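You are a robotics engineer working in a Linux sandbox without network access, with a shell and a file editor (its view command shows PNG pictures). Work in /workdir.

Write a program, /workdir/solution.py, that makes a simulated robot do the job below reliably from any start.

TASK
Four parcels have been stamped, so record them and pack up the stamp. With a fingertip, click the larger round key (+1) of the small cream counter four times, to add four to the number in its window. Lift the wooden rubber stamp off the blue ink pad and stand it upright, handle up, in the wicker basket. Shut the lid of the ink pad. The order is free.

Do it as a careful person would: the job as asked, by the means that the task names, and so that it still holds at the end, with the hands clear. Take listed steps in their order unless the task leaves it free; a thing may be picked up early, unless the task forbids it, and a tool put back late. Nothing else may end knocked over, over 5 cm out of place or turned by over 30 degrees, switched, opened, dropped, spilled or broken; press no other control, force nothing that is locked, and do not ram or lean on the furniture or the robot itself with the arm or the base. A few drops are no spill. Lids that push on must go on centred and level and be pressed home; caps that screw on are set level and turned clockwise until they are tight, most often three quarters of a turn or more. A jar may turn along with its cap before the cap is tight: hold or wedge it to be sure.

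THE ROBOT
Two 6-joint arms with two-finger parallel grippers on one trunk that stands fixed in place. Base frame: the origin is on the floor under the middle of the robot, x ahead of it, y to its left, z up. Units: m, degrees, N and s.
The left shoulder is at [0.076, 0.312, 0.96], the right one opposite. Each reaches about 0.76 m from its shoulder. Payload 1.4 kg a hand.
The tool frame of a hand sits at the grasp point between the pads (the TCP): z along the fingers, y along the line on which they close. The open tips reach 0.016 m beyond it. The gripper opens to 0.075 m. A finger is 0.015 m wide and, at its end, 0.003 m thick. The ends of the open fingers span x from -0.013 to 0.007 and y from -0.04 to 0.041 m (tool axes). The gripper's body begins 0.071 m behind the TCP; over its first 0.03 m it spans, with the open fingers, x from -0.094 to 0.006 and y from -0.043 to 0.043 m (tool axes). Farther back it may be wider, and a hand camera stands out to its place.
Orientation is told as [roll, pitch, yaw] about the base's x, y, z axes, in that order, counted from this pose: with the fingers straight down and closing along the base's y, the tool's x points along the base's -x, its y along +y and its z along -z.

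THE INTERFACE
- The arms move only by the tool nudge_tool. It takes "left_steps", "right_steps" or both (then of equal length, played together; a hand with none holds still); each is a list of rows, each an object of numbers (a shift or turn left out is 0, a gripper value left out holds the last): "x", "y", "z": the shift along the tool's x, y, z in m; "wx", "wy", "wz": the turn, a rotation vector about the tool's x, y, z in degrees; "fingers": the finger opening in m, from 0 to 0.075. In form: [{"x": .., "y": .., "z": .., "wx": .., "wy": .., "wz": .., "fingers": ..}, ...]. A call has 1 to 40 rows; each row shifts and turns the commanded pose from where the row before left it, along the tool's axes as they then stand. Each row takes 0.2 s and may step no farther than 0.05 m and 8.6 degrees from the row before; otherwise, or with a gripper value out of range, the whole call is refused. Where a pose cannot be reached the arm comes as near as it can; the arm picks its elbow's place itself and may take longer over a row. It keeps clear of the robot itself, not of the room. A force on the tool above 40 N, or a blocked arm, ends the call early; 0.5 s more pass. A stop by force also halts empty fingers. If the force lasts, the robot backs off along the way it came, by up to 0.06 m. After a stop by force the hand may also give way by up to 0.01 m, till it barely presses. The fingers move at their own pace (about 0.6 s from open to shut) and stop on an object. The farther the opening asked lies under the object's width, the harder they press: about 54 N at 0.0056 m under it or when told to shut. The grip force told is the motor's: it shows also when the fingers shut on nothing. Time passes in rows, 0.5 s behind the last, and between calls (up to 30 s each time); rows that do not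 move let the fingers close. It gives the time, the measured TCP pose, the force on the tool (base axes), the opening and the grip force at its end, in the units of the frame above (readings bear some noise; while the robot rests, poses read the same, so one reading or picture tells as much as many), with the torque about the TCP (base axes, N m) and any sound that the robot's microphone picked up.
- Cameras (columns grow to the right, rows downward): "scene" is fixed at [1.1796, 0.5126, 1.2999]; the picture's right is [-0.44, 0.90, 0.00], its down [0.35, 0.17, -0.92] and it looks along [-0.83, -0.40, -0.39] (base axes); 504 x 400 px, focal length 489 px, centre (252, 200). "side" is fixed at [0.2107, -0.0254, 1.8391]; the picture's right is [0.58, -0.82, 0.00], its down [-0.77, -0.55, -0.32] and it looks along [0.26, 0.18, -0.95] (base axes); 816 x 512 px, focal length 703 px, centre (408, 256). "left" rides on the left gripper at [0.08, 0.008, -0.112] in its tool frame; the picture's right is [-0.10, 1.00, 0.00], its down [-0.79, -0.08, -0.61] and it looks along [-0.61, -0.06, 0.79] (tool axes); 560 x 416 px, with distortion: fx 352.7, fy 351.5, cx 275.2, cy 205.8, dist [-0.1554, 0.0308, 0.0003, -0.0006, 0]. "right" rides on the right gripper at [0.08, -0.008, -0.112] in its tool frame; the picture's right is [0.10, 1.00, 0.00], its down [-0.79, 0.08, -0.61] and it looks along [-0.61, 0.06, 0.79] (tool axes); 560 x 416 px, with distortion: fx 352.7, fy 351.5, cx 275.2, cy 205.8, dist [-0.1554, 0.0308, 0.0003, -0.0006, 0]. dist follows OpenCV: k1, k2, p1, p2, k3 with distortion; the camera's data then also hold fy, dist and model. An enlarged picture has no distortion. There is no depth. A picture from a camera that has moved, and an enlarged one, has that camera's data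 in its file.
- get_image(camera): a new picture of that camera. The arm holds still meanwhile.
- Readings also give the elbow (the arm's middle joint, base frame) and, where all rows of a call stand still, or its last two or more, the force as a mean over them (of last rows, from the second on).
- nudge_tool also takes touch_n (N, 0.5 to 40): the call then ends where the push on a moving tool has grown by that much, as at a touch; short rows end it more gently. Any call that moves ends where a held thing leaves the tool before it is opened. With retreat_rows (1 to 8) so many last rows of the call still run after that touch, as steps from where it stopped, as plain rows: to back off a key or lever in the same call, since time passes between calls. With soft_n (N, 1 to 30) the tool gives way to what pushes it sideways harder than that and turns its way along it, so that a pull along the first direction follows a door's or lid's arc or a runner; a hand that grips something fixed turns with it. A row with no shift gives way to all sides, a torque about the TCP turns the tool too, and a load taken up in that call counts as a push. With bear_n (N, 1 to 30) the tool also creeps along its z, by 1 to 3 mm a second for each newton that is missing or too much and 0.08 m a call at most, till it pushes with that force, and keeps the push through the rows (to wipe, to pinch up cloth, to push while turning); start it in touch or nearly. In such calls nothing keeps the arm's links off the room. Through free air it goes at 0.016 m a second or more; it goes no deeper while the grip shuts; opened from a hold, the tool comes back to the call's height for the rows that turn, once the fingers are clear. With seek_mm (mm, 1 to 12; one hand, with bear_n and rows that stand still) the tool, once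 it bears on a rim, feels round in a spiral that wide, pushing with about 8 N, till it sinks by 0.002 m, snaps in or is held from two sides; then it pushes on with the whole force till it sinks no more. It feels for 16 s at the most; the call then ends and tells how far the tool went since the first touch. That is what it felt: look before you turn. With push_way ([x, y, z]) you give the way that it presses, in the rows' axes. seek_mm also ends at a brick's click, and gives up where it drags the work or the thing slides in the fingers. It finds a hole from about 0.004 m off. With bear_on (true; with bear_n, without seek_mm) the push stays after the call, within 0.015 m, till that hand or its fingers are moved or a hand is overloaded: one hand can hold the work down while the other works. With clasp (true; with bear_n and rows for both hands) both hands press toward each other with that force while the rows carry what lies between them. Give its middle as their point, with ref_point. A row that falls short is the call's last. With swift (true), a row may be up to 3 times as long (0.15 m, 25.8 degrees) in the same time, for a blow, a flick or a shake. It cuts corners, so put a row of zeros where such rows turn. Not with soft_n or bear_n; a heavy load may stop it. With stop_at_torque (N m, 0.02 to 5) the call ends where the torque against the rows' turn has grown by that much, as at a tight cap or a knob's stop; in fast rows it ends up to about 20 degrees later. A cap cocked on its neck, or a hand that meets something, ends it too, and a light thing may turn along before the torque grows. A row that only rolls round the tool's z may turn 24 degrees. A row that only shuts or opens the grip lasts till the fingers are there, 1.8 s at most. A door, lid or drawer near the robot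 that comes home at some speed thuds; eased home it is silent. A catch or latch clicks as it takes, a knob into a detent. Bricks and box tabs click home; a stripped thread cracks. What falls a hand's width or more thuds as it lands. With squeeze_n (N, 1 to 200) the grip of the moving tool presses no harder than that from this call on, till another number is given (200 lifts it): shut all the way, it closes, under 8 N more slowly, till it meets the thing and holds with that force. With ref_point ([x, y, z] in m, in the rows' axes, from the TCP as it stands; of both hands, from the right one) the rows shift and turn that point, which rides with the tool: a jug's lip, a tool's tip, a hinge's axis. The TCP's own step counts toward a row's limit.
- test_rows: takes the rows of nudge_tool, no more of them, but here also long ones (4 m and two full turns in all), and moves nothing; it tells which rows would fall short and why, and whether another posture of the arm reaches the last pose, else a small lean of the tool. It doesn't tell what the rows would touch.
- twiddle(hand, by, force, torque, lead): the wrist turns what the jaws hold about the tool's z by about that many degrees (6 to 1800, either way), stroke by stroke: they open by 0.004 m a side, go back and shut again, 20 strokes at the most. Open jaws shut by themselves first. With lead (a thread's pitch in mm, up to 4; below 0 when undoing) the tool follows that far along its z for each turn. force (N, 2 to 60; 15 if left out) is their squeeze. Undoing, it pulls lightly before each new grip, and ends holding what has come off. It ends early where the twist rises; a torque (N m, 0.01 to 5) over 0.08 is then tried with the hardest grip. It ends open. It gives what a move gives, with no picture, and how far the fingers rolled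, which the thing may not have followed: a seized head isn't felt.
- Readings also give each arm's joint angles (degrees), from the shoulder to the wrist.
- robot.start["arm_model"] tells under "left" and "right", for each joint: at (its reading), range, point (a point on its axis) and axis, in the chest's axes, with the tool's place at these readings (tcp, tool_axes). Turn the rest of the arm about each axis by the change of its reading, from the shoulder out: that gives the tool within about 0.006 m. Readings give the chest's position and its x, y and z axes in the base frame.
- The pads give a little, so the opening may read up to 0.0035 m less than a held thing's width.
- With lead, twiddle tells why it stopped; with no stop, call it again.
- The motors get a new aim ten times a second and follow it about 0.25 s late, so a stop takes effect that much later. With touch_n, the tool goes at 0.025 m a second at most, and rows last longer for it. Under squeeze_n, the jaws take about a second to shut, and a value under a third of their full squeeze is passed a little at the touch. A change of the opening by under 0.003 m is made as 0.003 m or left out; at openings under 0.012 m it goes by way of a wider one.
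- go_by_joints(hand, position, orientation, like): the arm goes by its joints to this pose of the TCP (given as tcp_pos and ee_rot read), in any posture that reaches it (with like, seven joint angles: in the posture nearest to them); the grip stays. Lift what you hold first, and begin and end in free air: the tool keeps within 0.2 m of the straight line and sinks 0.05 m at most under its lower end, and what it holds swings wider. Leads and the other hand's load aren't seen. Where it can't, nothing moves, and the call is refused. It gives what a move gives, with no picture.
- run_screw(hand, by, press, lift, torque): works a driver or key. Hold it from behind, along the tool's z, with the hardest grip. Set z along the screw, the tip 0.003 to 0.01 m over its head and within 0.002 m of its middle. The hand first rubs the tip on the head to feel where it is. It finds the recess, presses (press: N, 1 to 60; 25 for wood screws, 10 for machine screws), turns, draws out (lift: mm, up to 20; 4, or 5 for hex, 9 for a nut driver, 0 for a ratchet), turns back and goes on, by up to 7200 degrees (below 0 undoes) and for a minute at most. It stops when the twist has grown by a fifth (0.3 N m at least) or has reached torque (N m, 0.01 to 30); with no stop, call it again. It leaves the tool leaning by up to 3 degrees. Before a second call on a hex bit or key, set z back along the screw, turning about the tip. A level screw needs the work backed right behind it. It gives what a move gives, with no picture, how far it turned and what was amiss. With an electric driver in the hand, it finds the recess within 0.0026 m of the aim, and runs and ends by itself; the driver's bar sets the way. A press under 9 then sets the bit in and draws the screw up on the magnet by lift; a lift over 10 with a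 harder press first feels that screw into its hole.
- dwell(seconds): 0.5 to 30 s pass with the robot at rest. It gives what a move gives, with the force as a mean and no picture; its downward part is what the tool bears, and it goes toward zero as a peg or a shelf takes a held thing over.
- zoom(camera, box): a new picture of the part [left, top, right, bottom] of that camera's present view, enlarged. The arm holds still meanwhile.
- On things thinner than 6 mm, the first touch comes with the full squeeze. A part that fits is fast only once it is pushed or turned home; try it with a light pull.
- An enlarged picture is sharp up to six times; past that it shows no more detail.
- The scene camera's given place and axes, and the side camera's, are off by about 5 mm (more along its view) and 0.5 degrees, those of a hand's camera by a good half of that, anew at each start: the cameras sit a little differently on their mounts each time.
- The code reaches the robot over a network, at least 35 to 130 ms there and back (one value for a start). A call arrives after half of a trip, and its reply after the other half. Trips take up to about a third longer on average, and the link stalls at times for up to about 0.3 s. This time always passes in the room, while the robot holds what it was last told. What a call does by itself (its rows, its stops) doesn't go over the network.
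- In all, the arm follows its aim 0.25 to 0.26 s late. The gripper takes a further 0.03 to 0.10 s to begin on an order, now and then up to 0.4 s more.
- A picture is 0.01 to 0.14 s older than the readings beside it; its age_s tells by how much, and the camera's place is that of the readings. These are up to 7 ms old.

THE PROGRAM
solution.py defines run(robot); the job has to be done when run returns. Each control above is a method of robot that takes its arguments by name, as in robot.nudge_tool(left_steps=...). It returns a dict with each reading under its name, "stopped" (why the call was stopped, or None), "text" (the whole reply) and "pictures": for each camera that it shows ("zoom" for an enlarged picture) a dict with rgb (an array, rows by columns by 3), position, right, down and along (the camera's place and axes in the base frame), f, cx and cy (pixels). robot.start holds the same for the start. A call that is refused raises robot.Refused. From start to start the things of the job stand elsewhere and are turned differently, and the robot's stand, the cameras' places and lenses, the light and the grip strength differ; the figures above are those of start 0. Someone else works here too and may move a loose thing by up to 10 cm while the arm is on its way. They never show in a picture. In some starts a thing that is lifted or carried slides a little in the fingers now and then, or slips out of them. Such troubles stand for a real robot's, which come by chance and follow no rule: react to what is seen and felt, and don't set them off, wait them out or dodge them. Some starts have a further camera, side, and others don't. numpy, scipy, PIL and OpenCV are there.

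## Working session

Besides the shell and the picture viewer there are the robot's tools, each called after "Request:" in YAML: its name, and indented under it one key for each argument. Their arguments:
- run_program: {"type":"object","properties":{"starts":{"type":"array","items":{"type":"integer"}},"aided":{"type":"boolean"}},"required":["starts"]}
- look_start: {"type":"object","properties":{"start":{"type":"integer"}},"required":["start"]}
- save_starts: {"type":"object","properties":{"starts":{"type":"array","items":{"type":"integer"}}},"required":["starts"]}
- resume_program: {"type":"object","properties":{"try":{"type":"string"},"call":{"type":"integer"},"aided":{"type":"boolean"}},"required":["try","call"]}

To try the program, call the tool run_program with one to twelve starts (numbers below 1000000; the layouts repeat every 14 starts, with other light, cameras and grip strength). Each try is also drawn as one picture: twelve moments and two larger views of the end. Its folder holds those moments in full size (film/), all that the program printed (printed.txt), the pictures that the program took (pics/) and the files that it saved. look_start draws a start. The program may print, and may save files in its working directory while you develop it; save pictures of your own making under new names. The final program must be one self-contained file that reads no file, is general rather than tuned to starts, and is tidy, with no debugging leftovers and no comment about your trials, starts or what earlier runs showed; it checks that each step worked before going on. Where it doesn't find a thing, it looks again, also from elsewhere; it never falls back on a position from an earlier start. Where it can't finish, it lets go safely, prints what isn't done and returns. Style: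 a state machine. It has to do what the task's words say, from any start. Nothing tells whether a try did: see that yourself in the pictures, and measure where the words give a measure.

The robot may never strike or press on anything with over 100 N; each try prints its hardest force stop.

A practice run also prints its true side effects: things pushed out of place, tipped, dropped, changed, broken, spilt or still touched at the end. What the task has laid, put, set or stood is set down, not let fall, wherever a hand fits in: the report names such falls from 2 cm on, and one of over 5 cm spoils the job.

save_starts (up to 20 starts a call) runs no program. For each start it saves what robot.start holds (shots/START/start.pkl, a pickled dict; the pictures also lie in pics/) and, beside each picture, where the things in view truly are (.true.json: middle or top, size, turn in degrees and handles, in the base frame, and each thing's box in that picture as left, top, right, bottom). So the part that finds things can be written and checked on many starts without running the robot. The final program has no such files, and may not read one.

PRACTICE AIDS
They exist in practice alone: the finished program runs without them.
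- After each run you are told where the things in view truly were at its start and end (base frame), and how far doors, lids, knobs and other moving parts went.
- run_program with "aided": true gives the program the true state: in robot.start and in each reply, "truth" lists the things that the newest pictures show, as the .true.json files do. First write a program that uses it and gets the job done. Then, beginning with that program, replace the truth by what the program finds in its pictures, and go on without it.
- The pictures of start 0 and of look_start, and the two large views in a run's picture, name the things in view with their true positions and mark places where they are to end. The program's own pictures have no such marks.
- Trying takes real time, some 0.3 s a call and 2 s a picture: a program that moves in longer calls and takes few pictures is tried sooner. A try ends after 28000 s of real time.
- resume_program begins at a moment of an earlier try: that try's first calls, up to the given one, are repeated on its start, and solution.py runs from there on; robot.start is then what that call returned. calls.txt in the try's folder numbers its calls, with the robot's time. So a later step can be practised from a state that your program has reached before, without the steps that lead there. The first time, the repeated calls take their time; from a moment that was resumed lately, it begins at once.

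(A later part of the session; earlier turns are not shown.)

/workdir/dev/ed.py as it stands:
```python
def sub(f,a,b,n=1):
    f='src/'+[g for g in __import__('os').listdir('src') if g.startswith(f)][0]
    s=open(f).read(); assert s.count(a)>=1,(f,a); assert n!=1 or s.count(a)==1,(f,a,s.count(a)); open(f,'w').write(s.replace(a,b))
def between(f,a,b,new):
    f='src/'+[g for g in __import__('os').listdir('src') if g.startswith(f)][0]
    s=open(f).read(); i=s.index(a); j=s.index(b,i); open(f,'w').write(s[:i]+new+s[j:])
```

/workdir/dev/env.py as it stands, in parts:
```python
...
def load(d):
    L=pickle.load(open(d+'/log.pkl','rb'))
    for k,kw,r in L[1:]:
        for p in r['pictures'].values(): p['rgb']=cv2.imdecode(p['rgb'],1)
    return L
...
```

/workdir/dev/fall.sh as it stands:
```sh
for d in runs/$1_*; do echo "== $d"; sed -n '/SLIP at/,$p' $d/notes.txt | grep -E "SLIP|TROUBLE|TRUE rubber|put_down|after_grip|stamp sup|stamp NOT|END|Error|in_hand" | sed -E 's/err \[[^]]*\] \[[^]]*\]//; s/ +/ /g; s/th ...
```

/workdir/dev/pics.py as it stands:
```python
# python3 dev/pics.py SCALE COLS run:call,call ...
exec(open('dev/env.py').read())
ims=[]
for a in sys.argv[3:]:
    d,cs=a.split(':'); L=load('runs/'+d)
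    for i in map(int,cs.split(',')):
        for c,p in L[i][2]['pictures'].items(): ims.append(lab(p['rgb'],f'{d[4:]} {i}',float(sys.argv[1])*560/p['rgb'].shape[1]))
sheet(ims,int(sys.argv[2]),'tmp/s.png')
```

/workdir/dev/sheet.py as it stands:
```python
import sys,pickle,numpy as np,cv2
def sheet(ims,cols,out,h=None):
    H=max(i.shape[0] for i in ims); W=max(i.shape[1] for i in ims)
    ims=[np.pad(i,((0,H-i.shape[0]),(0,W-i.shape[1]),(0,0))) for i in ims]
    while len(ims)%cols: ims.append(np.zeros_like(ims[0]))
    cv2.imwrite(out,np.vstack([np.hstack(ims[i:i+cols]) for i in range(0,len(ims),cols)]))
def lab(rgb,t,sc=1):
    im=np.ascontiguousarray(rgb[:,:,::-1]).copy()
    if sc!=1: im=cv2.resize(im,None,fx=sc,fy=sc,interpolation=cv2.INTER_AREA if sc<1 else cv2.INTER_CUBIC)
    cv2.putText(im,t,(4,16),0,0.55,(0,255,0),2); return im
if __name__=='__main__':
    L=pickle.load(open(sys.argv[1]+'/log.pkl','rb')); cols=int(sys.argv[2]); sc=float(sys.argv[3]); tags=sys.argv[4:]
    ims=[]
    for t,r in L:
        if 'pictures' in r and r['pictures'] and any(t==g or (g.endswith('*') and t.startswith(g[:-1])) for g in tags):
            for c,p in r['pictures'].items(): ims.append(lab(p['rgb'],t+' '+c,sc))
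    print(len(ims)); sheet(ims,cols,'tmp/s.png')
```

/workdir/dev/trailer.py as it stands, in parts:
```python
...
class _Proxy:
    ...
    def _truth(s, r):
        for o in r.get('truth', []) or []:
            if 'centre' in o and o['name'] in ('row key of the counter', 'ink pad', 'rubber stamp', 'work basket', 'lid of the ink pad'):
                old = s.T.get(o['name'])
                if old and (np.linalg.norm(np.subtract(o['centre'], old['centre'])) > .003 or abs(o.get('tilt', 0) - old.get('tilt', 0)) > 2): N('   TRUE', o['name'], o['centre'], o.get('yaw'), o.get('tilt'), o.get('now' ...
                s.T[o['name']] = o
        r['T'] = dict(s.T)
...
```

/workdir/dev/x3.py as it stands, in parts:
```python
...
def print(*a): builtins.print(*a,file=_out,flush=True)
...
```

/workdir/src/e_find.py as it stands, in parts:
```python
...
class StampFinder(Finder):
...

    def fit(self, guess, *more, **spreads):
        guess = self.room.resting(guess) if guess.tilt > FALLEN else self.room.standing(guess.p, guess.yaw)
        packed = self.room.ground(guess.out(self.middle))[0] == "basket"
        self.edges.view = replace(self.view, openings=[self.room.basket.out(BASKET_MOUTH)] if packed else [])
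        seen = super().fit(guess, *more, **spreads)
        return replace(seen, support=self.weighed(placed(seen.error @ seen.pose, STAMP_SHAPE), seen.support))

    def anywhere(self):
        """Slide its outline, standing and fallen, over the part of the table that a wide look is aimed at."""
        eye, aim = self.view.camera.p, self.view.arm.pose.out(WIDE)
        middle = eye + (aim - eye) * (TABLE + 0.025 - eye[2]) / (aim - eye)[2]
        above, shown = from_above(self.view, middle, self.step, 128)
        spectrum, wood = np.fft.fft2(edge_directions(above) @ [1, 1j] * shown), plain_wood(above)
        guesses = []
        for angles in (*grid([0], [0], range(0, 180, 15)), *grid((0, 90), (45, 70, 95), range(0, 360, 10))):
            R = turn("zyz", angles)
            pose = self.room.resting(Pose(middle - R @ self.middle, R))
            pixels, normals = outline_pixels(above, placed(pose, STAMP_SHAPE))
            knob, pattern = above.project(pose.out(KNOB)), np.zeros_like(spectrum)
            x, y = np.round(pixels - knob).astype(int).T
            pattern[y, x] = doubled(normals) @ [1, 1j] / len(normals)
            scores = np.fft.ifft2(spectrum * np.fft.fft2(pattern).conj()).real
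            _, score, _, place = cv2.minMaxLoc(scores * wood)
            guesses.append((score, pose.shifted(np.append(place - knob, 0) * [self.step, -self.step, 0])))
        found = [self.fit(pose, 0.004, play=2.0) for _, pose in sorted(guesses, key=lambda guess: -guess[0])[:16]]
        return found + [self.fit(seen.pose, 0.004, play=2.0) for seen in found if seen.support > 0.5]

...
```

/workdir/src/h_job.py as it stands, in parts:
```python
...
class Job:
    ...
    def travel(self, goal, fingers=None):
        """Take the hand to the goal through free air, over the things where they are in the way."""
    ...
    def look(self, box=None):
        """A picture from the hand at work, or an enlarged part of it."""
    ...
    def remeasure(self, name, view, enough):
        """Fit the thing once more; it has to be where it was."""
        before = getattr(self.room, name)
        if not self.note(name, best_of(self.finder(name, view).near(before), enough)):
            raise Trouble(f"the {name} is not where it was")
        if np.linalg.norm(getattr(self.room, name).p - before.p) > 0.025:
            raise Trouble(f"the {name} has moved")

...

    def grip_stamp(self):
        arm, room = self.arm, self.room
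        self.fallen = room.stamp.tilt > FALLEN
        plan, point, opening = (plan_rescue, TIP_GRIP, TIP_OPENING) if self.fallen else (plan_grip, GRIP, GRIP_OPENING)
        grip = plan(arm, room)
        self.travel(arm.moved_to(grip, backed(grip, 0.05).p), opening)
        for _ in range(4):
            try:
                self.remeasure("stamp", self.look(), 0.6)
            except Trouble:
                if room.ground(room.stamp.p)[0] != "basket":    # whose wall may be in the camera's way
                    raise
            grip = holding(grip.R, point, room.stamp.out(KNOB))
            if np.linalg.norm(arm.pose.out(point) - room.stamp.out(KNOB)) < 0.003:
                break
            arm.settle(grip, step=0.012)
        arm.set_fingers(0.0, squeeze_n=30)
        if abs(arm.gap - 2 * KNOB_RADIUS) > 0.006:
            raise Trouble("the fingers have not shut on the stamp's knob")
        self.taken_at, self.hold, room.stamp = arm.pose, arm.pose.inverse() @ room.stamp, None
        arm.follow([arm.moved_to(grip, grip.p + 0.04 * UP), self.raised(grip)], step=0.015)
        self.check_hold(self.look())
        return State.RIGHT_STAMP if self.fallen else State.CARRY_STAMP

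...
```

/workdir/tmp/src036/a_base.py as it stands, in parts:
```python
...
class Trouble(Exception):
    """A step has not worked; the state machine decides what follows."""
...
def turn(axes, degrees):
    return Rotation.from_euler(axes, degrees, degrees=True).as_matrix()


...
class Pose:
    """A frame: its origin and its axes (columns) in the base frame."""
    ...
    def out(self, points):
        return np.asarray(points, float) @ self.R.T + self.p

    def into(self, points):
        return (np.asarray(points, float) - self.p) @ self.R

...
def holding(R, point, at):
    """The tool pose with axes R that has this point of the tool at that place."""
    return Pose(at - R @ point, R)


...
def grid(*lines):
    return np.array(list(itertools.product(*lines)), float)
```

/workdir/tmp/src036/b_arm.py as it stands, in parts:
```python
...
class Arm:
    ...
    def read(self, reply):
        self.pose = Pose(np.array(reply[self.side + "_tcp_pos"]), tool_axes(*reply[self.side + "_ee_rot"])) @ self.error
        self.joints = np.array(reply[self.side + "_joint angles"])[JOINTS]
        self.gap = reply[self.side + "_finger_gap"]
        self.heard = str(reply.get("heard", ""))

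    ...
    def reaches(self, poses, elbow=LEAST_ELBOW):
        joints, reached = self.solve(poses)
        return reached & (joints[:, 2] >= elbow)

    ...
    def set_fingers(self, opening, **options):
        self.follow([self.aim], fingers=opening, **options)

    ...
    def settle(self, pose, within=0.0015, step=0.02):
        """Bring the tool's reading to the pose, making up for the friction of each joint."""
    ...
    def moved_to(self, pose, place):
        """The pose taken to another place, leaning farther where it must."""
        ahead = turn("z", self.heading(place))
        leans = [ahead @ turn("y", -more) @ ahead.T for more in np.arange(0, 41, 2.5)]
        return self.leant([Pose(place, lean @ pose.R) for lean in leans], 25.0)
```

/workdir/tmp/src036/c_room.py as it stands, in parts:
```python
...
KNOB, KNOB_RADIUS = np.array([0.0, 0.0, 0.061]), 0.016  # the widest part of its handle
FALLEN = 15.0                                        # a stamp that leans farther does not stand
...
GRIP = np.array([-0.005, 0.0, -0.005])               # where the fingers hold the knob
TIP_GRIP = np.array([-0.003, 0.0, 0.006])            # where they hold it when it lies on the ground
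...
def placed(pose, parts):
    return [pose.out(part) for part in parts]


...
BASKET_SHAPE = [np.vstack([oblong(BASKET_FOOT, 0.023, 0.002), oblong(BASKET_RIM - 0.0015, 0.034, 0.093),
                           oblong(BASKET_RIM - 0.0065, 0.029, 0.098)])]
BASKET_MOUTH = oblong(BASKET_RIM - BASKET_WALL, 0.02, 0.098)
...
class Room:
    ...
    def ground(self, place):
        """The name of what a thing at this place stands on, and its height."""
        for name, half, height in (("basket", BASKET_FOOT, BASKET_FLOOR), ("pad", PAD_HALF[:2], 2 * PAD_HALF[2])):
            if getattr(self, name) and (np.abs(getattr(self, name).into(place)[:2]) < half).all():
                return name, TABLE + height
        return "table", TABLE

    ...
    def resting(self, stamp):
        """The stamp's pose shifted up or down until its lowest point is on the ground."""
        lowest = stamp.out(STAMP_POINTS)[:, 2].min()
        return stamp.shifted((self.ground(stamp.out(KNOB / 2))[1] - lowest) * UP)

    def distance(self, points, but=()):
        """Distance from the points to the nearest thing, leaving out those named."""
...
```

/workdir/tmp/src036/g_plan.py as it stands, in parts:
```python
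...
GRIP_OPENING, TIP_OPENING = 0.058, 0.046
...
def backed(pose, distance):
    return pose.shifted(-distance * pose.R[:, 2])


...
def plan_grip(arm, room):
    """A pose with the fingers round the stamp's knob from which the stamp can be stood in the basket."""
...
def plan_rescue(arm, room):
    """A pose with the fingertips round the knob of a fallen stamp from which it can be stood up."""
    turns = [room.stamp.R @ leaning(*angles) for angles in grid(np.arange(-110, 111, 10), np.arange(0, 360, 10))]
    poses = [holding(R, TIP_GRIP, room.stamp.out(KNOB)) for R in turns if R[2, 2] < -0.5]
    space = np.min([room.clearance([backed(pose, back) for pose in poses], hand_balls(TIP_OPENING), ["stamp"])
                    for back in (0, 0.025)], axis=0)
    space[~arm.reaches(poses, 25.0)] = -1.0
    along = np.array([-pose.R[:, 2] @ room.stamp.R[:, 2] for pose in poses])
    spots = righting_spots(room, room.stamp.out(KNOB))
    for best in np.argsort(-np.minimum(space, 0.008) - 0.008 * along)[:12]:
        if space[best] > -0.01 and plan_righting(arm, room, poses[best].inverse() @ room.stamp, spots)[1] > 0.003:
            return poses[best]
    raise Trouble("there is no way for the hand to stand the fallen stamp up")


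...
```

```bash
cd /workdir; show(){ echo "== $1"; sed -n '/SLIP at/,$p' runs/037_start$1/notes.txt | grep -vE "pad sup|basket sup|glance|^FIND|^CHECK|spot|heard" | sed -E 's/err \[[^]]*\] \[[^]]*\]//; s/ +/ /g; s/the right hand did not get there: //; s/rubber stamp//; s/NOT SEEN.*/-/; s/ cpu.*//; s/; the commanded.*//; s/None None//; s/sups.*//' | cut -c1-110 | awk '/stamp -$/{n++; next} {if(n) print " (" n " x not seen)"; n=0; print}' | head -$2; }; show 4 95; show 5 80
```

```text
== 4
 SLIP at [ 514.3 -245.7 968.2]
 TROUBLE slipped []
 (2 x not seen)
 29 r stamp sup 0.65 [ 523.3 -264.1 818.3] yaw -171 tilt 92 grip-knob [ 54.1 57.9 -150.1]
GRIP_STAMP call 29 t 62.0
 (1 x not seen)
 TRUE  [0.522, -0.188, 0.828] -91.0 3 
 (1 x not seen)
 TRUE  [0.52, -0.188, 0.827] -91.0 0 
 (2 x not seen)
 TRUE  [0.512, -0.191, 0.987] -90.0 16 
 in_hand failed
 57 hold knob [-1.6 -4.8 8.9] axis [ 53.9 -0. -19.5] gap 0.0279 
 after_grip RIGHT_STAMP psi -70
RIGHT_STAMP call 57 t 93.8
 TRUE  [0.489, -0.049, 0.989] 63.0 59 
 TRUE  [0.482, 0.015, 0.931] 101.0 72 
 TRUE  [0.482, 0.015, 0.899] 102.0 72 
 TRUE  [0.482, 0.014, 0.893] 103.0 73 
 put_down lean 20 tool tilt 50 yaw -36
 TRUE  [0.482, 0.015, 0.882] 101.0 73 
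 TRUE  [0.482, 0.014, 0.875] 102.0 73 
 TRUE  [0.482, 0.015, 0.872] 101.0 73 
 TRUE  [0.482, 0.015, 0.867] 102.0 73 
 TRUE  [0.482, 0.015, 0.863] 101.0 73 
 TRUE  [0.482, 0.015, 0.857] 101.0 73 
 TRUE  [0.482, 0.014, 0.851] 102.0 73 
 TRUE  [0.482, 0.015, 0.848] 101.0 73 
 TRUE  [0.482, 0.015, 0.843] 101.0 73 
 TRUE  [0.483, 0.015, 0.838] 101.0 73 
 TROUBLE the right hand meets nothing beneath it []
 TRUE  [0.481, 0.014, 0.983] 105.0 73 
 TRUE  [0.464, -0.215, 1.056] 2.0 6 
RIGHT_STAMP call 75 t 132.4
 TRUE  [0.481, 0.016, 0.93] 102.0 72 
 TRUE  [0.481, 0.015, 0.896] 102.0 72 
 TRUE  [0.481, 0.014, 0.892] 104.0 73 
 put_down lean 20 tool tilt 50 yaw -36
 TRUE  [0.481, 0.014, 0.877] 102.0 73 
 TRUE  [0.482, 0.015, 0.872] 101.0 73 
 TRUE  [0.466, 0.023, 0.869] 102.0 72 
 TRUE  [0.4, 0.021, 0.797] 2.0 92 
 TRUE  [0.402, 0.02, 0.796] 2.0 89 
 (3 x not seen)
 95 r stamp sup 0.86 [428.3 -26.2 797.7] yaw 131 tilt 90 grip-knob [ 10.8 -43. -257.7]
 97 r stamp sup 0.90 [424.5 -25.1 795.6] yaw 96 tilt 89 grip-knob [ 1.3 -24.2 -138.2]
GRIP_STAMP call 97 t 185.9
 99 r stamp sup 0.81 [408.8 -15.1 793.6] yaw 85 tilt 86 grip-knob [ 10.3 -18.9 -70.4]
 102 r stamp sup 0.78 [410.9 -17.5 795.7] yaw 102 tilt 86 grip-knob [ -2.9 0.8 -10.3]
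 TRUE  [0.402, 0.02, 0.969] 3.0 82 
 in_hand moved 0.5 mm 0.9 deg
 105 hold knob [-0.3 -1.1 5.2] axis [-56.9 -0.2 6.5] gap 0.0304 
 after_grip RIGHT_STAMP psi 96
RIGHT_STAMP call 105 t 198.8
 TRUE  [0.483, 0.042, 0.884] 19.0 37 
 TRUE  [0.484, 0.043, 0.848] 19.0 37 
 TRUE  [0.481, 0.042, 0.841] 19.0 36 
 TRUE  [0.485, 0.043, 0.845] 19.0 36 
 put_down lean 30 tool tilt 66 yaw -75
 TRUE  [0.485, 0.043, 0.834] 19.0 36 
 TRUE  [0.489, 0.024, 0.833] 20.0 35 
 TRUE lid of the ink pad [0.535, 0.014, 0.822]  105.9
 TRUE ink pad [0.484, 0.012, 0.786] -88.0 0 
 TRUE  [0.481, 0.084, 0.802] 10.0 103 
 TRUE work basket [0.56, -0.234, 0.83] 11.0 0 
 121 r stamp sup 0.83 [505.9 48.4 805.6] yaw -78 tilt 101 grip-knob [ 26.1 -59.2 -183.5]
GRIP_STAMP call 121 t 226.8
 123 r stamp sup 0.81 [504.6 47.1 808.6] yaw -77 tilt 101 grip-knob [ -0.6 -24.1 -72.8]
 129 r stamp sup 0.81 [505.6 49. 808.5] yaw -87 tilt 101 grip-knob [ 0.4 -0.4 -17.1]
 TROUBLE a pose lies out of the right hand's reach []
 136 r stamp sup 0.82 [509.8 45.8 808.6] yaw -86 tilt 101 grip-knob [ 35.6 -68. -185.8]
GRIP_STAMP call 136 t 263.7
 138 r stamp sup 0.84 [507.6 51.6 808.3] yaw -84 tilt 101 grip-knob [ 5.7 -24.1 -68.7]
 144 r stamp sup 0.77 [509.6 49. 807.9] yaw -84 tilt 100 grip-knob [ -5.3 -4.8 -17.2]
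 150 r stamp sup 0.78 [509.7 48.3 807.8] yaw -83 tilt 101 grip-knob [ -4.6 -5.2 -16.7]
 156 r stamp sup 0.78 [509.6 48.5 807.9] yaw -83 tilt 101 grip-knob [ -4.7 -5.4 -16.8]
 TRUE  [0.491, 0.085, 0.802] -5.0 103 
 TRUE  [0.488, 0.086, 0.962] -5.0 97 
 in_hand moved 5.5 mm 14.6 deg
 164 hold knob [-0.7 5.6 11.4] axis [-53.5 6.5 19.5] gap 0.0304 
 after_grip RIGHT_STAMP psi 110
RIGHT_STAMP call 164 t 299.0
 TROUBLE there is no room to stand the stamp up []
 TRUE  [0.464, -0.251, 1.033] -81.0 84 
GIVE_UP_STAMP call 168 t 309.0
 TRUE  [0.49, 0.089, 0.855] -4.0 102 
 put_down lean 112 tool tilt 39 yaw -78
 TRUE  [0.49, 0.085, 0.81] -5.0 103 
 TRUE  [0.491, 0.085, 0.805] -5.0 103 
 TRUE  [0.491, 0.085, 0.802] -5.0 103 
 TRUE  [0.5, 0.039, 0.802] -7.0 105 
 TRUE lid of the ink pad [0.539, -0.011, 0.822]  106.7
 TRUE ink pad [0.487, -0.012, 0.786] -89.0 0 
 TRUE  [0.495, 0.034, 0.802] -10.0 104 
 TRUE lid of the ink pad [0.535, -0.018, 0.822]  106.8
== 5
 SLIP at [ 436.7 -137.3 981.4]
 TROUBLE slipped []
 (2 x not seen)
 34 r stamp sup 0.85 [ 412. -101.8 810.1] yaw 62 tilt 96 grip-knob [ 101.9 -35.7 -162.5]
GRIP_STAMP call 34 t 61.2
 TROUBLE there is no way for the hand to stand the fallen stamp up []
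 (1 x not seen)
 41 r stamp sup 0.86 [ 409.4 -116.2 811.3] yaw 64 tilt 97 grip-knob [ -32.5 24.2 -119.6]
GRIP_STAMP call 41 t 83.2
 TRUE  [0.402, -0.137, 0.804] -26.0 89 
 TRUE work basket [0.434, -0.175, 0.83] 89.0 0 
 (1 x not seen)
 TRUE  [0.413, -0.133, 0.804] -27.0 89 
 TRUE work basket [0.444, -0.171, 0.83] 88.0 0 
 (3 x not seen)
 TRUE  [0.448, -0.153, 0.817] -70.0 102 
 TRUE work basket [0.448, -0.197, 0.849] 63.0 17 
 STOP 67 stopped in row 1 (right hand): the held thing left the tool
 TROUBLE stopped in row 1 (right hand): the held thing left the tool
 TRUE  [0.449, -0.153, 0.804] -69.0 89 
 TRUE work basket [0.454, -0.199, 0.83] 63.0 0 
 (2 x not seen)
 80 r stamp sup 0.82 [ 487. -142.5 808.8] yaw 22 tilt 94 grip-knob [ 98.7 4. -149.7]
GRIP_STAMP call 80 t 140.3
 TRUE work basket [0.451, -0.2, 0.83] 62.0 0 
 (1 x not seen)
 TRUE  [0.462, -0.129, 0.803] -71.0 89 
 TRUE work basket [0.465, -0.174, 0.83] 61.0 0 
 (3 x not seen)
 TROUBLE the fingers have not shut on the stamp's knob []
 TRUE  [0.456, -0.141, 0.804] -72.0 89 
 TRUE work basket [0.456, -0.187, 0.83] 60.0 0 
 (1 x not seen)
 114 r stamp sup 0.76 [ 495.9 -141. 810.3] yaw 33 tilt 97 grip-knob [ -10. 1.8 -128.6]
GRIP_STAMP call 114 t 193.2
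 116 r stamp sup 0.63 [ 503.2 -135.7 808.2] yaw 65 tilt 92 grip-knob [ 7. -1.8 -63.3]
 TRUE  [0.461, -0.134, 0.804] -72.0 89 
 TRUE work basket [0.461, -0.181, 0.83] 60.0 0 
 122 r stamp sup 0.76 [ 499.4 -132.3 805.4] yaw 86 tilt 91 grip-knob [ -6.3 1.4 -24.4]
 128 r stamp sup 0.84 [ 493.3 -134.1 805.1] yaw 82 tilt 91 grip-knob [-11.3 1. -19.9]
 (1 x not seen)
 TRUE  [0.455, -0.133, 0.951] -67.0 86 
 TRUE work basket [0.456, -0.177, 0.83] 61.0 0 
 in_hand moved 10.6 mm 5.1 deg
 142 hold knob [-6.2 -0.9 8. ] axis [ 53.7 1.3 -20. ] gap 0.0307 
 after_grip RIGHT_STAMP psi -70
RIGHT_STAMP call 142 t 219.8
 TRUE  [0.46, 0.003, 0.936] 86.0 15 
 TRUE work basket [0.464, -0.142, 0.83] 66.0 0 
 TRUE  [0.454, 0.014, 0.878] 89.0 12 
 TRUE  [0.453, 0.012, 0.843] 89.0 12 
 TRUE  [0.456, 0.015, 0.848] 89.0 11 
 put_down lean 10 tool tilt 60 yaw -21
 TRUE  [0.454, 0.012, 0.834] 89.0 11 
 TRUE  [0.447, 0.014, 0.831] 89.0 0 
 157 r stamp sup 0.90 [445.3 5.5 792. ] yaw -4 tilt 0 grip-knob [ 10. 12.8 -96.5]
GRIP_STAMP call 157 t 253.6
 (1 x not seen)
 TROUBLE the stamp is not where it was []
 165 r stamp sup 0.90 [445.6 4.8 792. ] yaw -4 tilt 0 grip-knob [ 6.4 13.4 -102.8]
GIVE_UP_STAMP call 165 t 269.6
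PARK call 168 t 282.8
END call 169 t 290.5
```

```bash
cd /workdir; show(){ echo "== $1"; sed -n '/SLIP at/,$p' runs/037_start$1/notes.txt | grep -vE "pad sup|basket sup|glance|^FIND|^CHECK|spot|heard" | sed -E 's/err \[[^]]*\] \[[^]]*\]//; s/ +/ /g; s/the right hand did not get there: //; s/rubber stamp//; s/NOT SEEN.*/-/; s/ cpu.*//; s/; the commanded.*//; s/None None//; s/sups.*//' | cut -c1-110 | awk '/stamp -$/{n++; next} {if(n) print " (" n " x not seen)"; n=0; print}' | head -$2; }; show 8 100; show 13 90
```

```text
== 8
 SLIP at [ 512.4 -233.7 981.4]
 TROUBLE slipped []
 (4 x not seen)
 36 r stamp sup 0.76 [ 484.6 -378.6 801.2] yaw -113 tilt 95 grip-knob [ 4.3 74.5 -241.1]
 38 r stamp sup 0.75 [ 480.4 -381.8 801.1] yaw -118 tilt 95 grip-knob [ -17.5 -17.2 -127.5]
GRIP_STAMP call 38 t 76.8
 40 r stamp sup 0.84 [ 473.3 -374.6 800.6] yaw -75 tilt 94 grip-knob [ 17.5 -8.9 -65.7]
 TRUE  [0.475, -0.343, 0.796] 2.0 89 
 TRUE lid of the ink pad [0.526, -0.13, 0.812]  131.2
 TRUE ink pad [0.463, -0.137, 0.786] -83.0 0 
 46 r stamp sup 0.79 [ 474.6 -386.2 801.4] yaw -70 tilt 96 grip-knob [ -1. -7.6 -37.4]
 52 r stamp sup 0.79 [ 475.3 -388. 801.9] yaw -72 tilt 96 grip-knob [ -2.3 -7.6 -35.3]
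 58 r stamp sup 0.80 [ 475.9 -388.7 801.9] yaw -71 tilt 95 grip-knob [ -2.1 -7.6 -34.6]
 TRUE  [0.488, -0.351, 0.796] -4.0 89 
 TRUE  [0.478, -0.372, 0.796] -8.0 89 
 TRUE work basket [0.513, -0.516, 0.83] 110.0 0 
 STOP 65 stopped in row 5 (right hand): the held thing left the tool
 TROUBLE stopped in row 5 (right hand): the held thing left the tool
 69 basket -
 (1 x not seen)
 79 r stamp sup 0.82 [ 457.1 -421.3 798.2] yaw -21 tilt 91 grip-knob [ -24.1 -43.8 -148.3]
GRIP_STAMP call 79 t 137.2
 82 r stamp sup 0.84 [ 476.1 -425.2 800.5] yaw -73 tilt 95 grip-knob [ 4.2 15.7 -71.3]
 88 r stamp sup 0.85 [ 473. -428.4 802.9] yaw -72 tilt 97 grip-knob [ -2.9 -6. -18.9]
 94 r stamp sup 0.80 [ 472.6 -427.9 803.8] yaw -80 tilt 97 grip-knob [ -1.8 -3.7 -16.2]
 100 r stamp sup 0.81 [ 473. -427.8 804. ] yaw -80 tilt 97 grip-knob [ -0.5 -2.2 -16.7]
 TRUE  [0.472, -0.376, 0.819] -60.0 0 
 TRUE work basket [0.517, -0.523, 0.83] 109.0 0 
 STOP 107 stopped in row 10 (right hand): the held thing left the tool
 TROUBLE stopped in row 10 (right hand): the held thing left the tool
 (2 x not seen)
 117 r stamp sup 0.66 [ 513.7 -411.3 801.8] yaw -66 tilt 46 grip-knob [ -8.2 80.9 -156.4]
GRIP_STAMP call 117 t 208.6
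 (1 x not seen)
 TROUBLE the stamp is not where it was []
 (6 x not seen)
 143 r stamp sup 0.73 [ 350.4 -548.6 790. ] yaw -176 tilt 45 grip-knob [ -69.3 170.8 -188.8]
 (2 x not seen)
 149 r stamp sup 0.72 [ 465.4 -363.5 780. ] yaw 31 tilt 0 grip-knob [ 110. -12.3 -220.7]
 151 r stamp sup 0.85 [ 457.9 -371.8 780. ] yaw 34 tilt 0 grip-knob [ -0.7 7.1 -108.6]
GRIP_STAMP call 151 t 327.6
 153 r stamp sup 0.73 [ 464.3 -364.4 780. ] yaw 35 tilt 0 grip-knob [ -8.5 -11.9 -54.1]
 156 r stamp sup 0.62 [ 468.9 -371.6 780. ] yaw 32 tilt 0 grip-knob [ 4.7 1.4 -6. ]
 162 r stamp sup 0.66 [ 465.4 -369.7 780. ] yaw 32 tilt 0 grip-knob [ 0.1 1.8 -0.3]
 TRUE  [0.469, -0.377, 0.96] -60.0 3 
 in_hand moved 4.1 mm 5.2 deg
 165 hold knob [-2.9 -2.1 -4.5] axis [-14. -0.9 -55.6] gap 0.0293 
DROP ROW 3
 after_grip CARRY_STAMP psi 14
CARRY_STAMP call 165 t 344.7
 TRUE  [0.437, -0.323, 0.796] 112.0 89 
 SLIP at [ 492.7 -435.7 985.4]
 TROUBLE slipped []
 (4 x not seen)
 179 r stamp sup 0.79 [ 465. -303.4 798.5] yaw 7 tilt 92 grip-knob [ -44. -64.4 -232. ]
 181 r stamp sup 0.77 [ 465.7 -303.3 796.4] yaw -79 tilt 90 grip-knob [ -25.9 10.7 -124.1]
GRIP_STAMP call 181 t 395.9
 183 r stamp sup 0.79 [ 471.1 -309.7 796.2] yaw -94 tilt 89 grip-knob [ 1.4 12. -64.2]
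 186 r stamp sup 0.76 [ 460. -314. 798.3] yaw -54 tilt 90 grip-knob [-8.7 -0.8 -2. ]
 188 r stamp sup 0.86 [ 470.3 -307.5 799. ] yaw -10 tilt 93 grip-knob [ 5.3 0.8 -22.9]
 (1 x not seen)
 TROUBLE the stamp is not where it was []
 198 r stamp sup 0.97 [ 466.1 -310.9 799.3] yaw -4 tilt 93 grip-knob [-106. 161. -130.7]
 200 r stamp sup 0.75 [ 466.5 -309.7 796.6] yaw -80 tilt 89 grip-knob [ -24.3 10. -119.5]
GIVE_UP_STAMP call 200 t 423.2
PARK call 202 t 425.8
END call 203 t 429.1
== 13
 SLIP at [ 488. -122.8 982.6]
 TROUBLE slipped []
 32 r stamp sup 0.80 [ 630.4 -134.3 799.7] yaw -91 tilt 93 grip-knob [ 101.7 147.3 -197.7]
 34 r stamp sup 0.79 [ 632.2 -132.6 797.9] yaw -150 tilt 91 grip-knob [ -4.7 -26.7 -128.1]
 34 basket -
GRIP_STAMP call 36 t 61.4
 38 r stamp sup 0.82 [ 625.8 -125.8 795.6] yaw 108 tilt 88 grip-knob [-15.4 6.8 -56.8]
 44 r stamp sup 0.79 [ 626.5 -127.8 796.4] yaw 112 tilt 89 grip-knob [ -1.5 1.2 -16. ]
 50 r stamp sup 0.81 [ 628.1 -131.2 792.5] yaw 102 tilt 84 grip-knob [ -0.8 2.9 -16.3]
 56 r stamp sup 0.79 [ 628.9 -132.1 795.3] yaw 100 tilt 84 grip-knob [ -1.7 3. -15.2]
 TRUE  [0.62, -0.087, 0.946] -167.0 88 
 in_hand moved 1.6 mm 0.5 deg
 64 hold knob [-2. -0.5 8.2] axis [ 54.9 0.8 -16.5] gap 0.0303 
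 after_grip RIGHT_STAMP psi -73
RIGHT_STAMP call 64 t 91.8
 TRUE  [0.47, -0.057, 0.928] 46.0 35 
 TRUE  [0.446, -0.029, 0.887] 73.0 8 
 TRUE  [0.444, -0.031, 0.851] 73.0 8 
 TRUE  [0.445, -0.03, 0.856] 73.0 8 
 put_down lean 10 tool tilt 63 yaw -30
 TRUE  [0.445, -0.03, 0.837] 73.0 8 
 TRUE  [0.444, -0.03, 0.834] 73.0 8 
 TRUE  [0.44, -0.032, 0.831] 74.0 0 
 78 r stamp sup 0.95 [436. -25.6 792. ] yaw -17 tilt 0 grip-knob [ 20.8 13.2 -104.9]
GRIP_STAMP call 78 t 127.4
 80 r stamp sup 0.92 [437.4 -26.2 792. ] yaw -18 tilt 0 grip-knob [ -2.8 2.4 -54.8]
 83 r stamp sup 0.90 [438.3 -23.1 792. ] yaw -18 tilt 0 grip-knob [ 1.3 -2.5 -0.7]
 TRUE  [0.442, -0.033, 0.832] 74.0 4 
 TRUE  [0.444, -0.032, 0.966] 74.0 4 
 in_hand moved 3.9 mm 2.8 deg
 86 hold knob [-5.4 3.4 -0.7] axis [-12.6 1.1 -55.9] gap 0.0296 
DROP ROW 13
 after_grip CARRY_STAMP psi 13
CARRY_STAMP call 86 t 137.9
 TRUE  [0.592, -0.048, 0.796] -43.0 89 
 SLIP at [ 539. -245.7 975.6]
 TROUBLE slipped []
 92 r stamp sup 0.67 [628.6 -18.2 798.4] yaw 52 tilt 91 grip-knob [ 77.6 119.2 -195.8]
 94 r stamp sup 0.78 [627. -14.9 795.6] yaw -80 tilt 89 grip-knob [ -29.3 3.6 -123.3]
 94 basket -
GRIP_STAMP call 96 t 166.3
 98 r stamp sup 0.76 [625.5 -9.9 798.6] yaw 10 tilt 91 grip-knob [-11.2 -11.6 -70.2]
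 104 r stamp sup 0.72 [619.8 -11. 797.5] yaw -24 tilt 91 grip-knob [-5.4 -3. -8.3]
 107 r stamp sup 0.80 [619.8 -11.3 797. ] yaw -44 tilt 90 grip-knob [ -1.7 -0.5 -11.2]
 TRUE  [0.59, -0.049, 0.978] -45.0 89 
 in_hand moved 1.7 mm 8.3 deg
 110 hold knob [-2.8 -1.5 4.5] axis [ 42.8 4.9 -37.7] gap 0.0307 
 after_grip RIGHT_STAMP psi -49
RIGHT_STAMP call 110 t 183.5
 TRUE  [0.428, -0.027, 0.883] -179.0 7 
 TRUE  [0.426, -0.027, 0.848] -179.0 7 
 put_down lean 0 tool tilt 49 yaw 98
 TRUE  [0.427, -0.026, 0.834] -179.0 7 
 TRUE  [0.431, -0.027, 0.831] -177.0 0 
 120 r stamp sup 0.96 [429.6 -24.1 792. ] yaw 92 tilt 0 grip-knob [ 3.8 3.9 -112.8]
GRIP_STAMP call 120 t 209.3
 122 r stamp sup 0.88 [429.5 -23.4 792. ] yaw 92 tilt 0 grip-knob [ -5.5 -2.5 -58.7]
 128 r stamp sup 0.91 [429.2 -20.9 792. ] yaw 92 tilt 0 grip-knob [ 5. -2.2 0.6]
 131 r stamp sup 0.91 [427.8 -19.5 792. ] yaw 92 tilt 0 grip-knob [-0.6 -2.9 -0.5]
 134 r stamp sup 0.92 [427.4 -19.2 792. ] yaw 92 tilt 0 grip-knob [-0.6 -1.3 1.2]
 TRUE  [0.432, -0.026, 0.967] -177.0 3 
 in_hand moved 3.0 mm 11.0 deg
 137 hold knob [-4.7 0.8 -3.3] axis [ -4.5 -2.9 -57. ] gap 0.03 
 after_grip CARRY_STAMP psi 5
CARRY_STAMP call 137 t 227.2
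 TRUE  [0.535, -0.395, 0.968] 119.0 4 
 in_hand moved 1.4 mm 8.4 deg
 139 hold knob [-3.3 0.8 -3.1] axis [-11.8 1. -56.1] gap 0.03 
SET_STAMP call 139 t 233.9
 TRUE  [0.559, -0.349, 0.804] 170.0 89 
 STOP 140 stopped in row 7 (right hand): the held thing left the tool
 TROUBLE stopped in row 7 (right hand): the held thing left the tool
 (1 x not seen)
 148 r stamp sup 0.91 [ 548.5 -396.6 805. ] yaw 171 tilt 90 grip-knob [ -18.9 -71.8 -153. ]
 150 r stamp sup 0.87 [ 546.3 -392.4 805.3] yaw -177 tilt 91 grip-knob [ -6.2 -26.4 -127.9]
GRIP_STAMP call 150 t 263.9
 TROUBLE there is no way for the hand to stand the fallen stamp up []
 (1 x not seen)
 158 r stamp sup 0.91 [ 543.4 -393.4 804.7] yaw 165 tilt 90 grip-knob [ -5.4 -19. -129.9]
GIVE_UP_STAMP call 158 t 282.6
PARK call 160 t 288.0
END call 161 t 292.6
```

```bash
cd /workdir; export OMP_NUM_THREADS=1 OPENBLAS_NUM_THREADS=1; cat > dev/h3.py <<'E'
exec(open('dev/env.py').read())
for d,cs in (('037_start13',range(135,142)),('028_start5603',range(21,29))):
    L=load('runs/'+d); print(d)
    for i in cs:
        k,kw,r=L[i]
        if 'right_tcp_pos' not in r: continue
        rows=kw.get('right_steps',[])
        print(i,k,len(rows),'t',r['t'],np.array(r['right_tcp_pos'])*1000,r['right_ee_rot'],'F',r['right_contact_force'],'gap',r['right_finger_gap'],'grip',r['right_gripper_force'],r.get('heard',''),(r['stopped'] or '')[:20],{a:b for a,b in kw.items() if 'steps' not in a})
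        if r['stopped']: print(np.array([[1000*w['x'],1000*w['y'],1000*w['z'],w['wx'],w['wy'],w['wz']] for w in rows])); print(r['text'][:600])
E
python3 dev/h3.py; python3 dev/pics.py .8 4 037_start13:134,137,139,148
```

```text
037_start13
135 nudge_tool 1 t 224.3 [429.1 -19.3 846.4] [1.9, -16.7, 34.7] F [1.4, 1.2, 2.1] gap 0.0296 grip 27.1   {'squeeze_n': 30}
136 nudge_tool 11 t 227.2 [430.3 -20.8 985.4] [1.9, -17.6, 34.7] F [-7.1, -4.9, -4.1] gap 0.03 grip 28.5   {}
138 nudge_tool 26 t 233.9 [ 537.1 -397.7  984.9] [3.1, -18.5, -29.9] F [-8.2, 1.7, -3.2] gap 0.03 grip 27.7   {}
140 nudge_tool 7 t 237.8 [ 550.2 -409.1  920.9] [3.1, -14.0, -14.8] F [9.0, -2.5, 1.0] gap 0.0 grip 38.9  stopped in row 7 (ri {}
[[-5.3  -1.5   1.6  -1.87 -0.7  -4.95]
 [-5.2  -2.    1.6  -1.87 -0.7  -4.95]
 [-4.9  -2.6   1.6  -1.88 -0.7  -4.95]
 [ 5.8  -0.8  15.2   0.06  1.87  0.08]
 [ 5.4  -0.8  15.4   0.05  1.87  0.08]
 [ 4.8  -0.8  15.6   0.05  1.88  0.08]
 [ 4.3  -0.8  15.7   0.06  1.87  0.08]]
t: 237.8
left_tcp_pos: [0.2807, 0.3807, 1.0295]
left_ee_rot: [0.3, -14.6, 14.8]
left_contact_force: [-0.6, -0.9, -0.4]
left_wrist_torque: [-0.05, -0.07, 0.01]
left_finger_gap: 0.0751
left_gripper_force: 0.1
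left_joint angles: [-19.9, -10.8, 0.0, 102.2, 74.0, 89.0, -4.9]
left_elbow: [0.0319, 0.29, 1.219]
right_tcp_pos: [0.5502, -0.4091, 0.9209]
right_ee_rot: [3.1, -14.0, -14.8]
right_contact_force: [9.0, -2.5, 1.0]
right_wrist_torque: [0.01, 0.01, -0.01]
right_finger_gap: 0.0
right_gripper_force: 38.9
right_joint angles: [-13.6, 57.1, 0.0, 32.7, 76.2, 87.2, 1.1]
right_elbow: [0.2949, -0.3569, 1
141 dwell 0 t 239.4 [ 550.2 -409.1  920.6] [3.1, -14.0, -14.7] F [4.3, -1.0, 0.2] gap 0.0 grip 39.7   {'seconds': 1.0}
028_start5603
21 nudge_tool 1 t 32.9 [513.9  34.5 850. ] [-1.5, -24.5, 37.2] F [-5.3, -3.6, -1.2] gap 0.0294 grip 27.0   {'squeeze_n': 30}
22 nudge_tool 10 t 35.5 [516.1  31.9 965.9] [-1.9, -32.5, 37.5] F [-4.2, -3.1, -3.5] gap 0.0294 grip 27.8   {}
24 nudge_tool 14 t 39.3 [ 402.9 -146.5  975.6] [-4.2, -21.8, -9.3] F [5.4, 4.4, 2.6] gap 0.0294 grip 27.0   {}
26 nudge_tool 8 t 41.9 [ 467.8 -176.4  920.4] [-3.9, -22.8, -11.7] F [-0.9, 0.0, 1.8] gap 0.0294 grip 27.5   {}
27 nudge_tool 3 t 43.4 [ 469.3 -175.2  862.4] [-3.9, -22.7, -11.8] F [-0.9, 0.0, 0.5] gap 0.0165 grip 0.1  stopped in row 3 (ri {}
[[ 7.5   0.9  17.1   0.06  0.17 -0.05]
 [ 7.5   0.9  17.1   0.06  0.18 -0.06]
 [ 7.4   0.9  17.2   0.06  0.17 -0.05]]
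t: 43.4
left_tcp_pos: [0.2796, 0.3802, 1.0291]
left_ee_rot: [0.2, -14.5, 15.2]
left_contact_force: [0.9, -0.3, 0.9]
left_wrist_torque: [0.03, 0.07, 0.07]
left_finger_gap: 0.075
left_gripper_force: 0.1
left_joint angles: [-19.9, -10.9, 0.0, 102.4, 74.1, 89.0, -4.6]
left_elbow: [0.032, 0.2899, 1.219]
right_tcp_pos: [0.4693, -0.1752, 0.8624]
right_ee_rot: [-3.9, -22.7, -11.8]
right_contact_force: [-0.9, 0.0, 0.5]
right_wrist_torque: [0.06, 0.04, -0.03]
right_finger_gap: 0.0165
right_gripper_force: 0.1
right_joint angles: [19.9, 30.3, 0.0, 93.2, 38.9, 105.1, 30.1]
right_elbow: [0.204, -0.2479, 1.1
28 dwell 0 t 45.0 [ 469.3 -174.9  862.7] [-3.8, -22.8, -11.7] F [0.1, 0.7, -0.4] gap 0.0 grip 42.3   {'seconds': 1.0}
```

View /workdir/tmp/s.png

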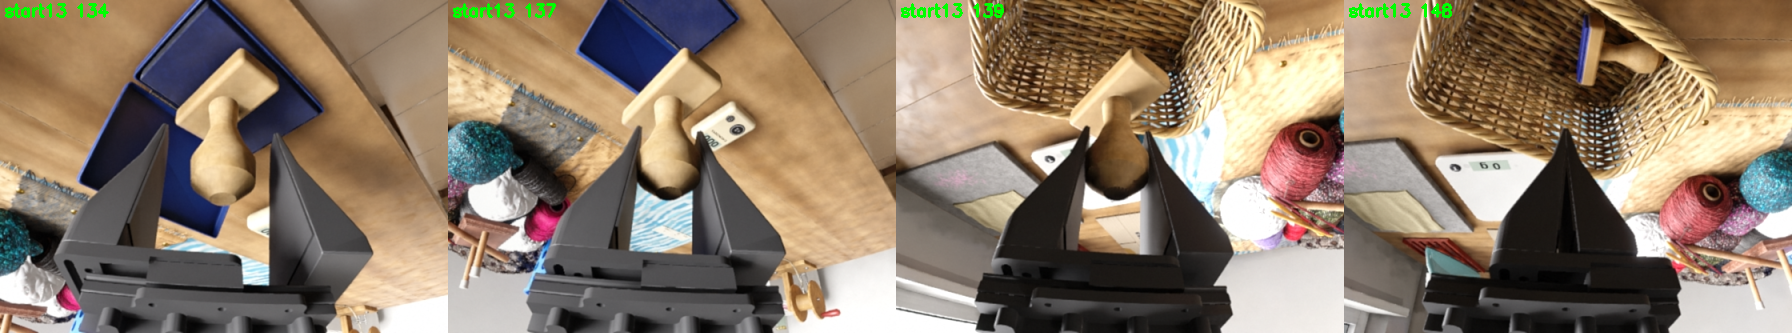

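```bash
cd /workdir; export OMP_NUM_THREADS=1 OPENBLAS_NUM_THREADS=1; python3 - <<'E'
import numpy as np
R=np.load('tmp/h2.npy')
for m in (.05,.08,.11):
    print(m,[ '%d/%d'%(((P:=np.where((Q[:,4]>Q[:,1]+m)[:,None],Q[:,4:7],Q[:,1:4]))[:,2]<8).sum(),len(Q)) for s in range(4) for Q in [R[R[:,0]==s]]])
E
grep -E "^  *(2[0-9]|3[0-9]) " runs/037_start4/notes.txt | sed -E 's/err \[[^]]*\] \[[^]]*\]//; s/ +/ /g' | cut -c1-120; grep -E "^  *(15[5-9]|16[0-5]) " runs/037_start5/notes.txt | sed -E 's/err \[[^]]*\] \[[^]]*\]//; s/ +/ /g' | cut -c1-120; python3 dev/pics.py .8 4 037_start4:27,29,31 037_start5:159,41,43 037_start8:40,58
```

```text
0.05 ['24/24', '47/48', '45/48', '34/48']
0.08 ['24/24', '47/48', '43/48', '33/48']
0.11 ['24/24', '47/48', '41/48', '29/48']
 23 r basket sup 0.87 [ 567.2 -192.7 780. ] yaw -177 
 25 r pad sup 1.00 [488.6 18.7 780. ] yaw -0 lid 104.3 
 25 stamp NOT SEEN [0.3, 0.33, 0.21, 0.19, 0.25, 0.28]
 27 stamp NOT SEEN [0.5, 0.57, 0.3, 0.34, 0.33, 0.25]
 29 r basket sup 0.76 [ 550.2 -199.9 780. ] yaw -177 
 29 r stamp sup 0.65 [ 523.3 -264.1 818.3] yaw -171 tilt 92 grip-knob [ 54.1 57.9 -150.1]
 29 r basket sup 0.68 [ 553.6 -203.5 780. ] yaw -177 
 31 stamp NOT SEEN [0.62, 0.54]
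 37 stamp NOT SEEN [0.0, 0.0]
 155 r basket sup 0.75 [ 467.6 -153.5 780. ] yaw 64 
 157 r pad sup 0.82 [443.7 18.4 780. ] yaw -2 lid 106.1 
 157 r stamp sup 0.90 [445.3 5.5 792. ] yaw -4 tilt 0 grip-knob [ 10. 12.8 -96.5]
 159 stamp NOT SEEN [0.65, 0.68]
 163 r basket sup 0.93 [ 458.1 -153.3 780. ] yaw 64 
 165 r pad sup 0.81 [445.4 18.1 780. ] yaw -2 lid 105.6 
 165 r stamp sup 0.90 [445.6 4.8 792. ] yaw -4 tilt 0 grip-knob [ 6.4 13.4 -102.8]
```

View /workdir/tmp/s.png

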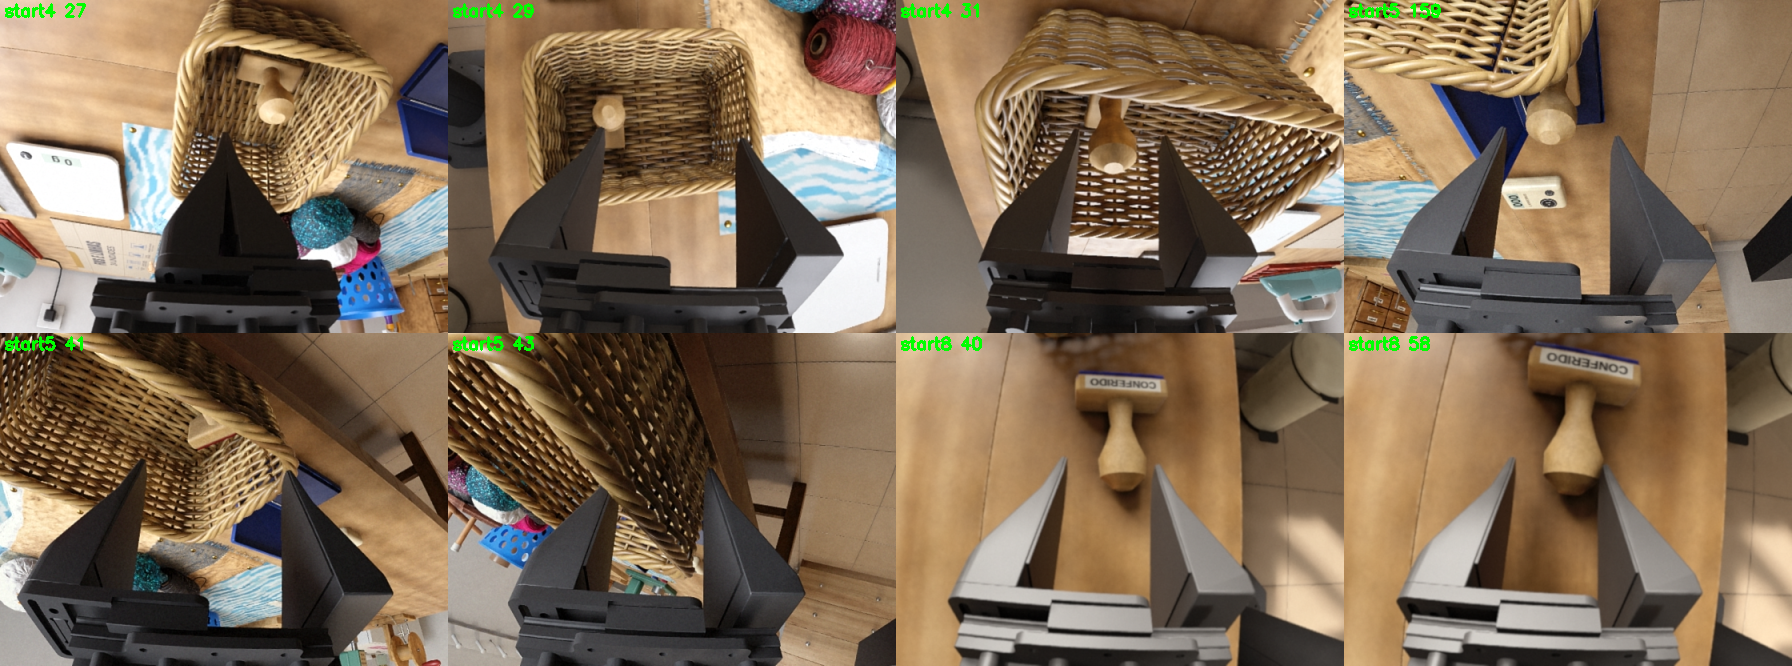

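```bash
cd /workdir; export OMP_NUM_THREADS=1 OPENBLAS_NUM_THREADS=1; cp -r src tmp/src037; cat > tmp/e.py <<'E'
exec(open('dev/ed.py').read())
sub('e','''        guesses = []
        for angles in (*grid([0], [0], range(0, 180, 15)), *grid((0, 90), (45, 70, 95), range(0, 360, 10))):
            R = turn("zyz", angles)
            pose = self.room.resting(Pose(middle - R @ self.middle, R))
''','''        standing = grid((-0.05, 0, 0.05), (-0.05, 0, 0.05), [0], [0], range(0, 180, 20))
        fallen = grid([0], [0], (0, 90), (45, 70, 95), range(0, 360, 10))
        guesses = []
        for dx, dy, *angles in (*standing, *fallen):
            R = turn("zyz", angles)
            pose = self.room.resting(Pose(middle + [dx, dy, 0] - R @ self.middle, R))
''')
sub('e','''        packed = self.room.ground(guess.out(self.middle))[0] == "basket"
        self.edges.view = replace(self.view, openings=[self.room.basket.out(BASKET_MOUTH)] if packed else [])
''','''        self.edges.view = self.past_basket(guess.out(self.middle))
''')
sub('e','''    def fit(self, guess, *more, **spreads):
        guess = self.room.resting''','''    def past_basket(self, place):
        """The view with what the basket hides of a thing at this place."""
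        view, basket = self.view, self.room.basket
        if self.room.ground(place)[0] == "basket":
            return replace(view, openings=[basket.out(BASKET_MOUTH)])
        in_front = (basket.p - place)[:2] @ (view.camera.p - place)[:2] > 0
        return replace(view, hiders=view.hiders + placed(basket, BASKET_SHAPE)) if in_front else view

    def fit(self, guess, *more, **spreads):
        guess = self.room.resting''')
sub('g','''    space[~arm.reaches(poses, 25.0)] = -1.0
    along =''','''    eyes = np.array([pose.out(arm.mount.p) for pose in poses])
    sights = np.linspace(eyes, room.stamp.out(KNOB / 2), 30)
    space[~arm.reaches(poses, 25.0) | (room.distance(sights, ["stamp"]).min(axis=0) < 0)] = -1.0
    along =''')
sub('g','''"""A pose with the fingertips round the knob of a fallen stamp from which it can be stood up."""''','''"""A pose with the fingertips round the knob of a fallen stamp, from which it shows and can be stood up."""''')
between('h','''    def grip_stamp(self):''','''        arm.set_fingers(0.0, squeeze_n=30)''','''    def reach_for_knob(self, grip, point, opening):
        """Bring this point between the open fingers to the stamp's knob, by sight. Gives the pose that does."""
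        arm = self.arm
        self.travel(arm.moved_to(grip, backed(grip, 0.05).p), opening)
        for tolerance in (0.003, 0.003, 0.003, 0.005, 0.008):
            self.remeasure("stamp", self.look(), 0.6)
            grip = holding(grip.R, point, self.room.stamp.out(KNOB))
            miss = arm.pose.into(self.room.stamp.out(KNOB)) - point
            if np.linalg.norm(miss) < tolerance:
                return grip
            if abs(miss[1]) > (opening - 2 * KNOB_RADIUS) / 3:    # a finger might land on the knob
                arm.settle(arm.moved_to(grip, backed(grip, 0.04).p), within=0.003)
            arm.settle(grip, step=0.012)
        raise Trouble("the fingers do not get round the stamp's knob")

    def grip_stamp(self):
        arm, room = self.arm, self.room
        self.fallen = room.stamp.tilt > FALLEN
        if self.fallen:
            grip = self.reach_for_knob(plan_rescue(arm, room), TIP_GRIP, TIP_OPENING)
        else:
            grip = self.reach_for_knob(plan_grip(arm, room), GRIP, GRIP_OPENING)
''')
E
python3 tmp/e.py; python3 dev/r2.py 140 | grep -E "^(table|basket)"; grep -h "stamp sup" runs/036*/notes.txt | sed -E 's/.*grip-knob//' | tr -d '[]' | awk '$3>-80 && $3<-30 {printf "%s ", $2}'
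```

```text
table 84 first arm 64 either 66 leans [30  4 20 12]
basket 56 first arm 31 either 31 leans [ 0 10 15  6]
-2.1 0.4 -3.9 -0.4 -2.1 -1.7 -1.9 -0.2 -1.2 -1.8 4.2 0.8 
```

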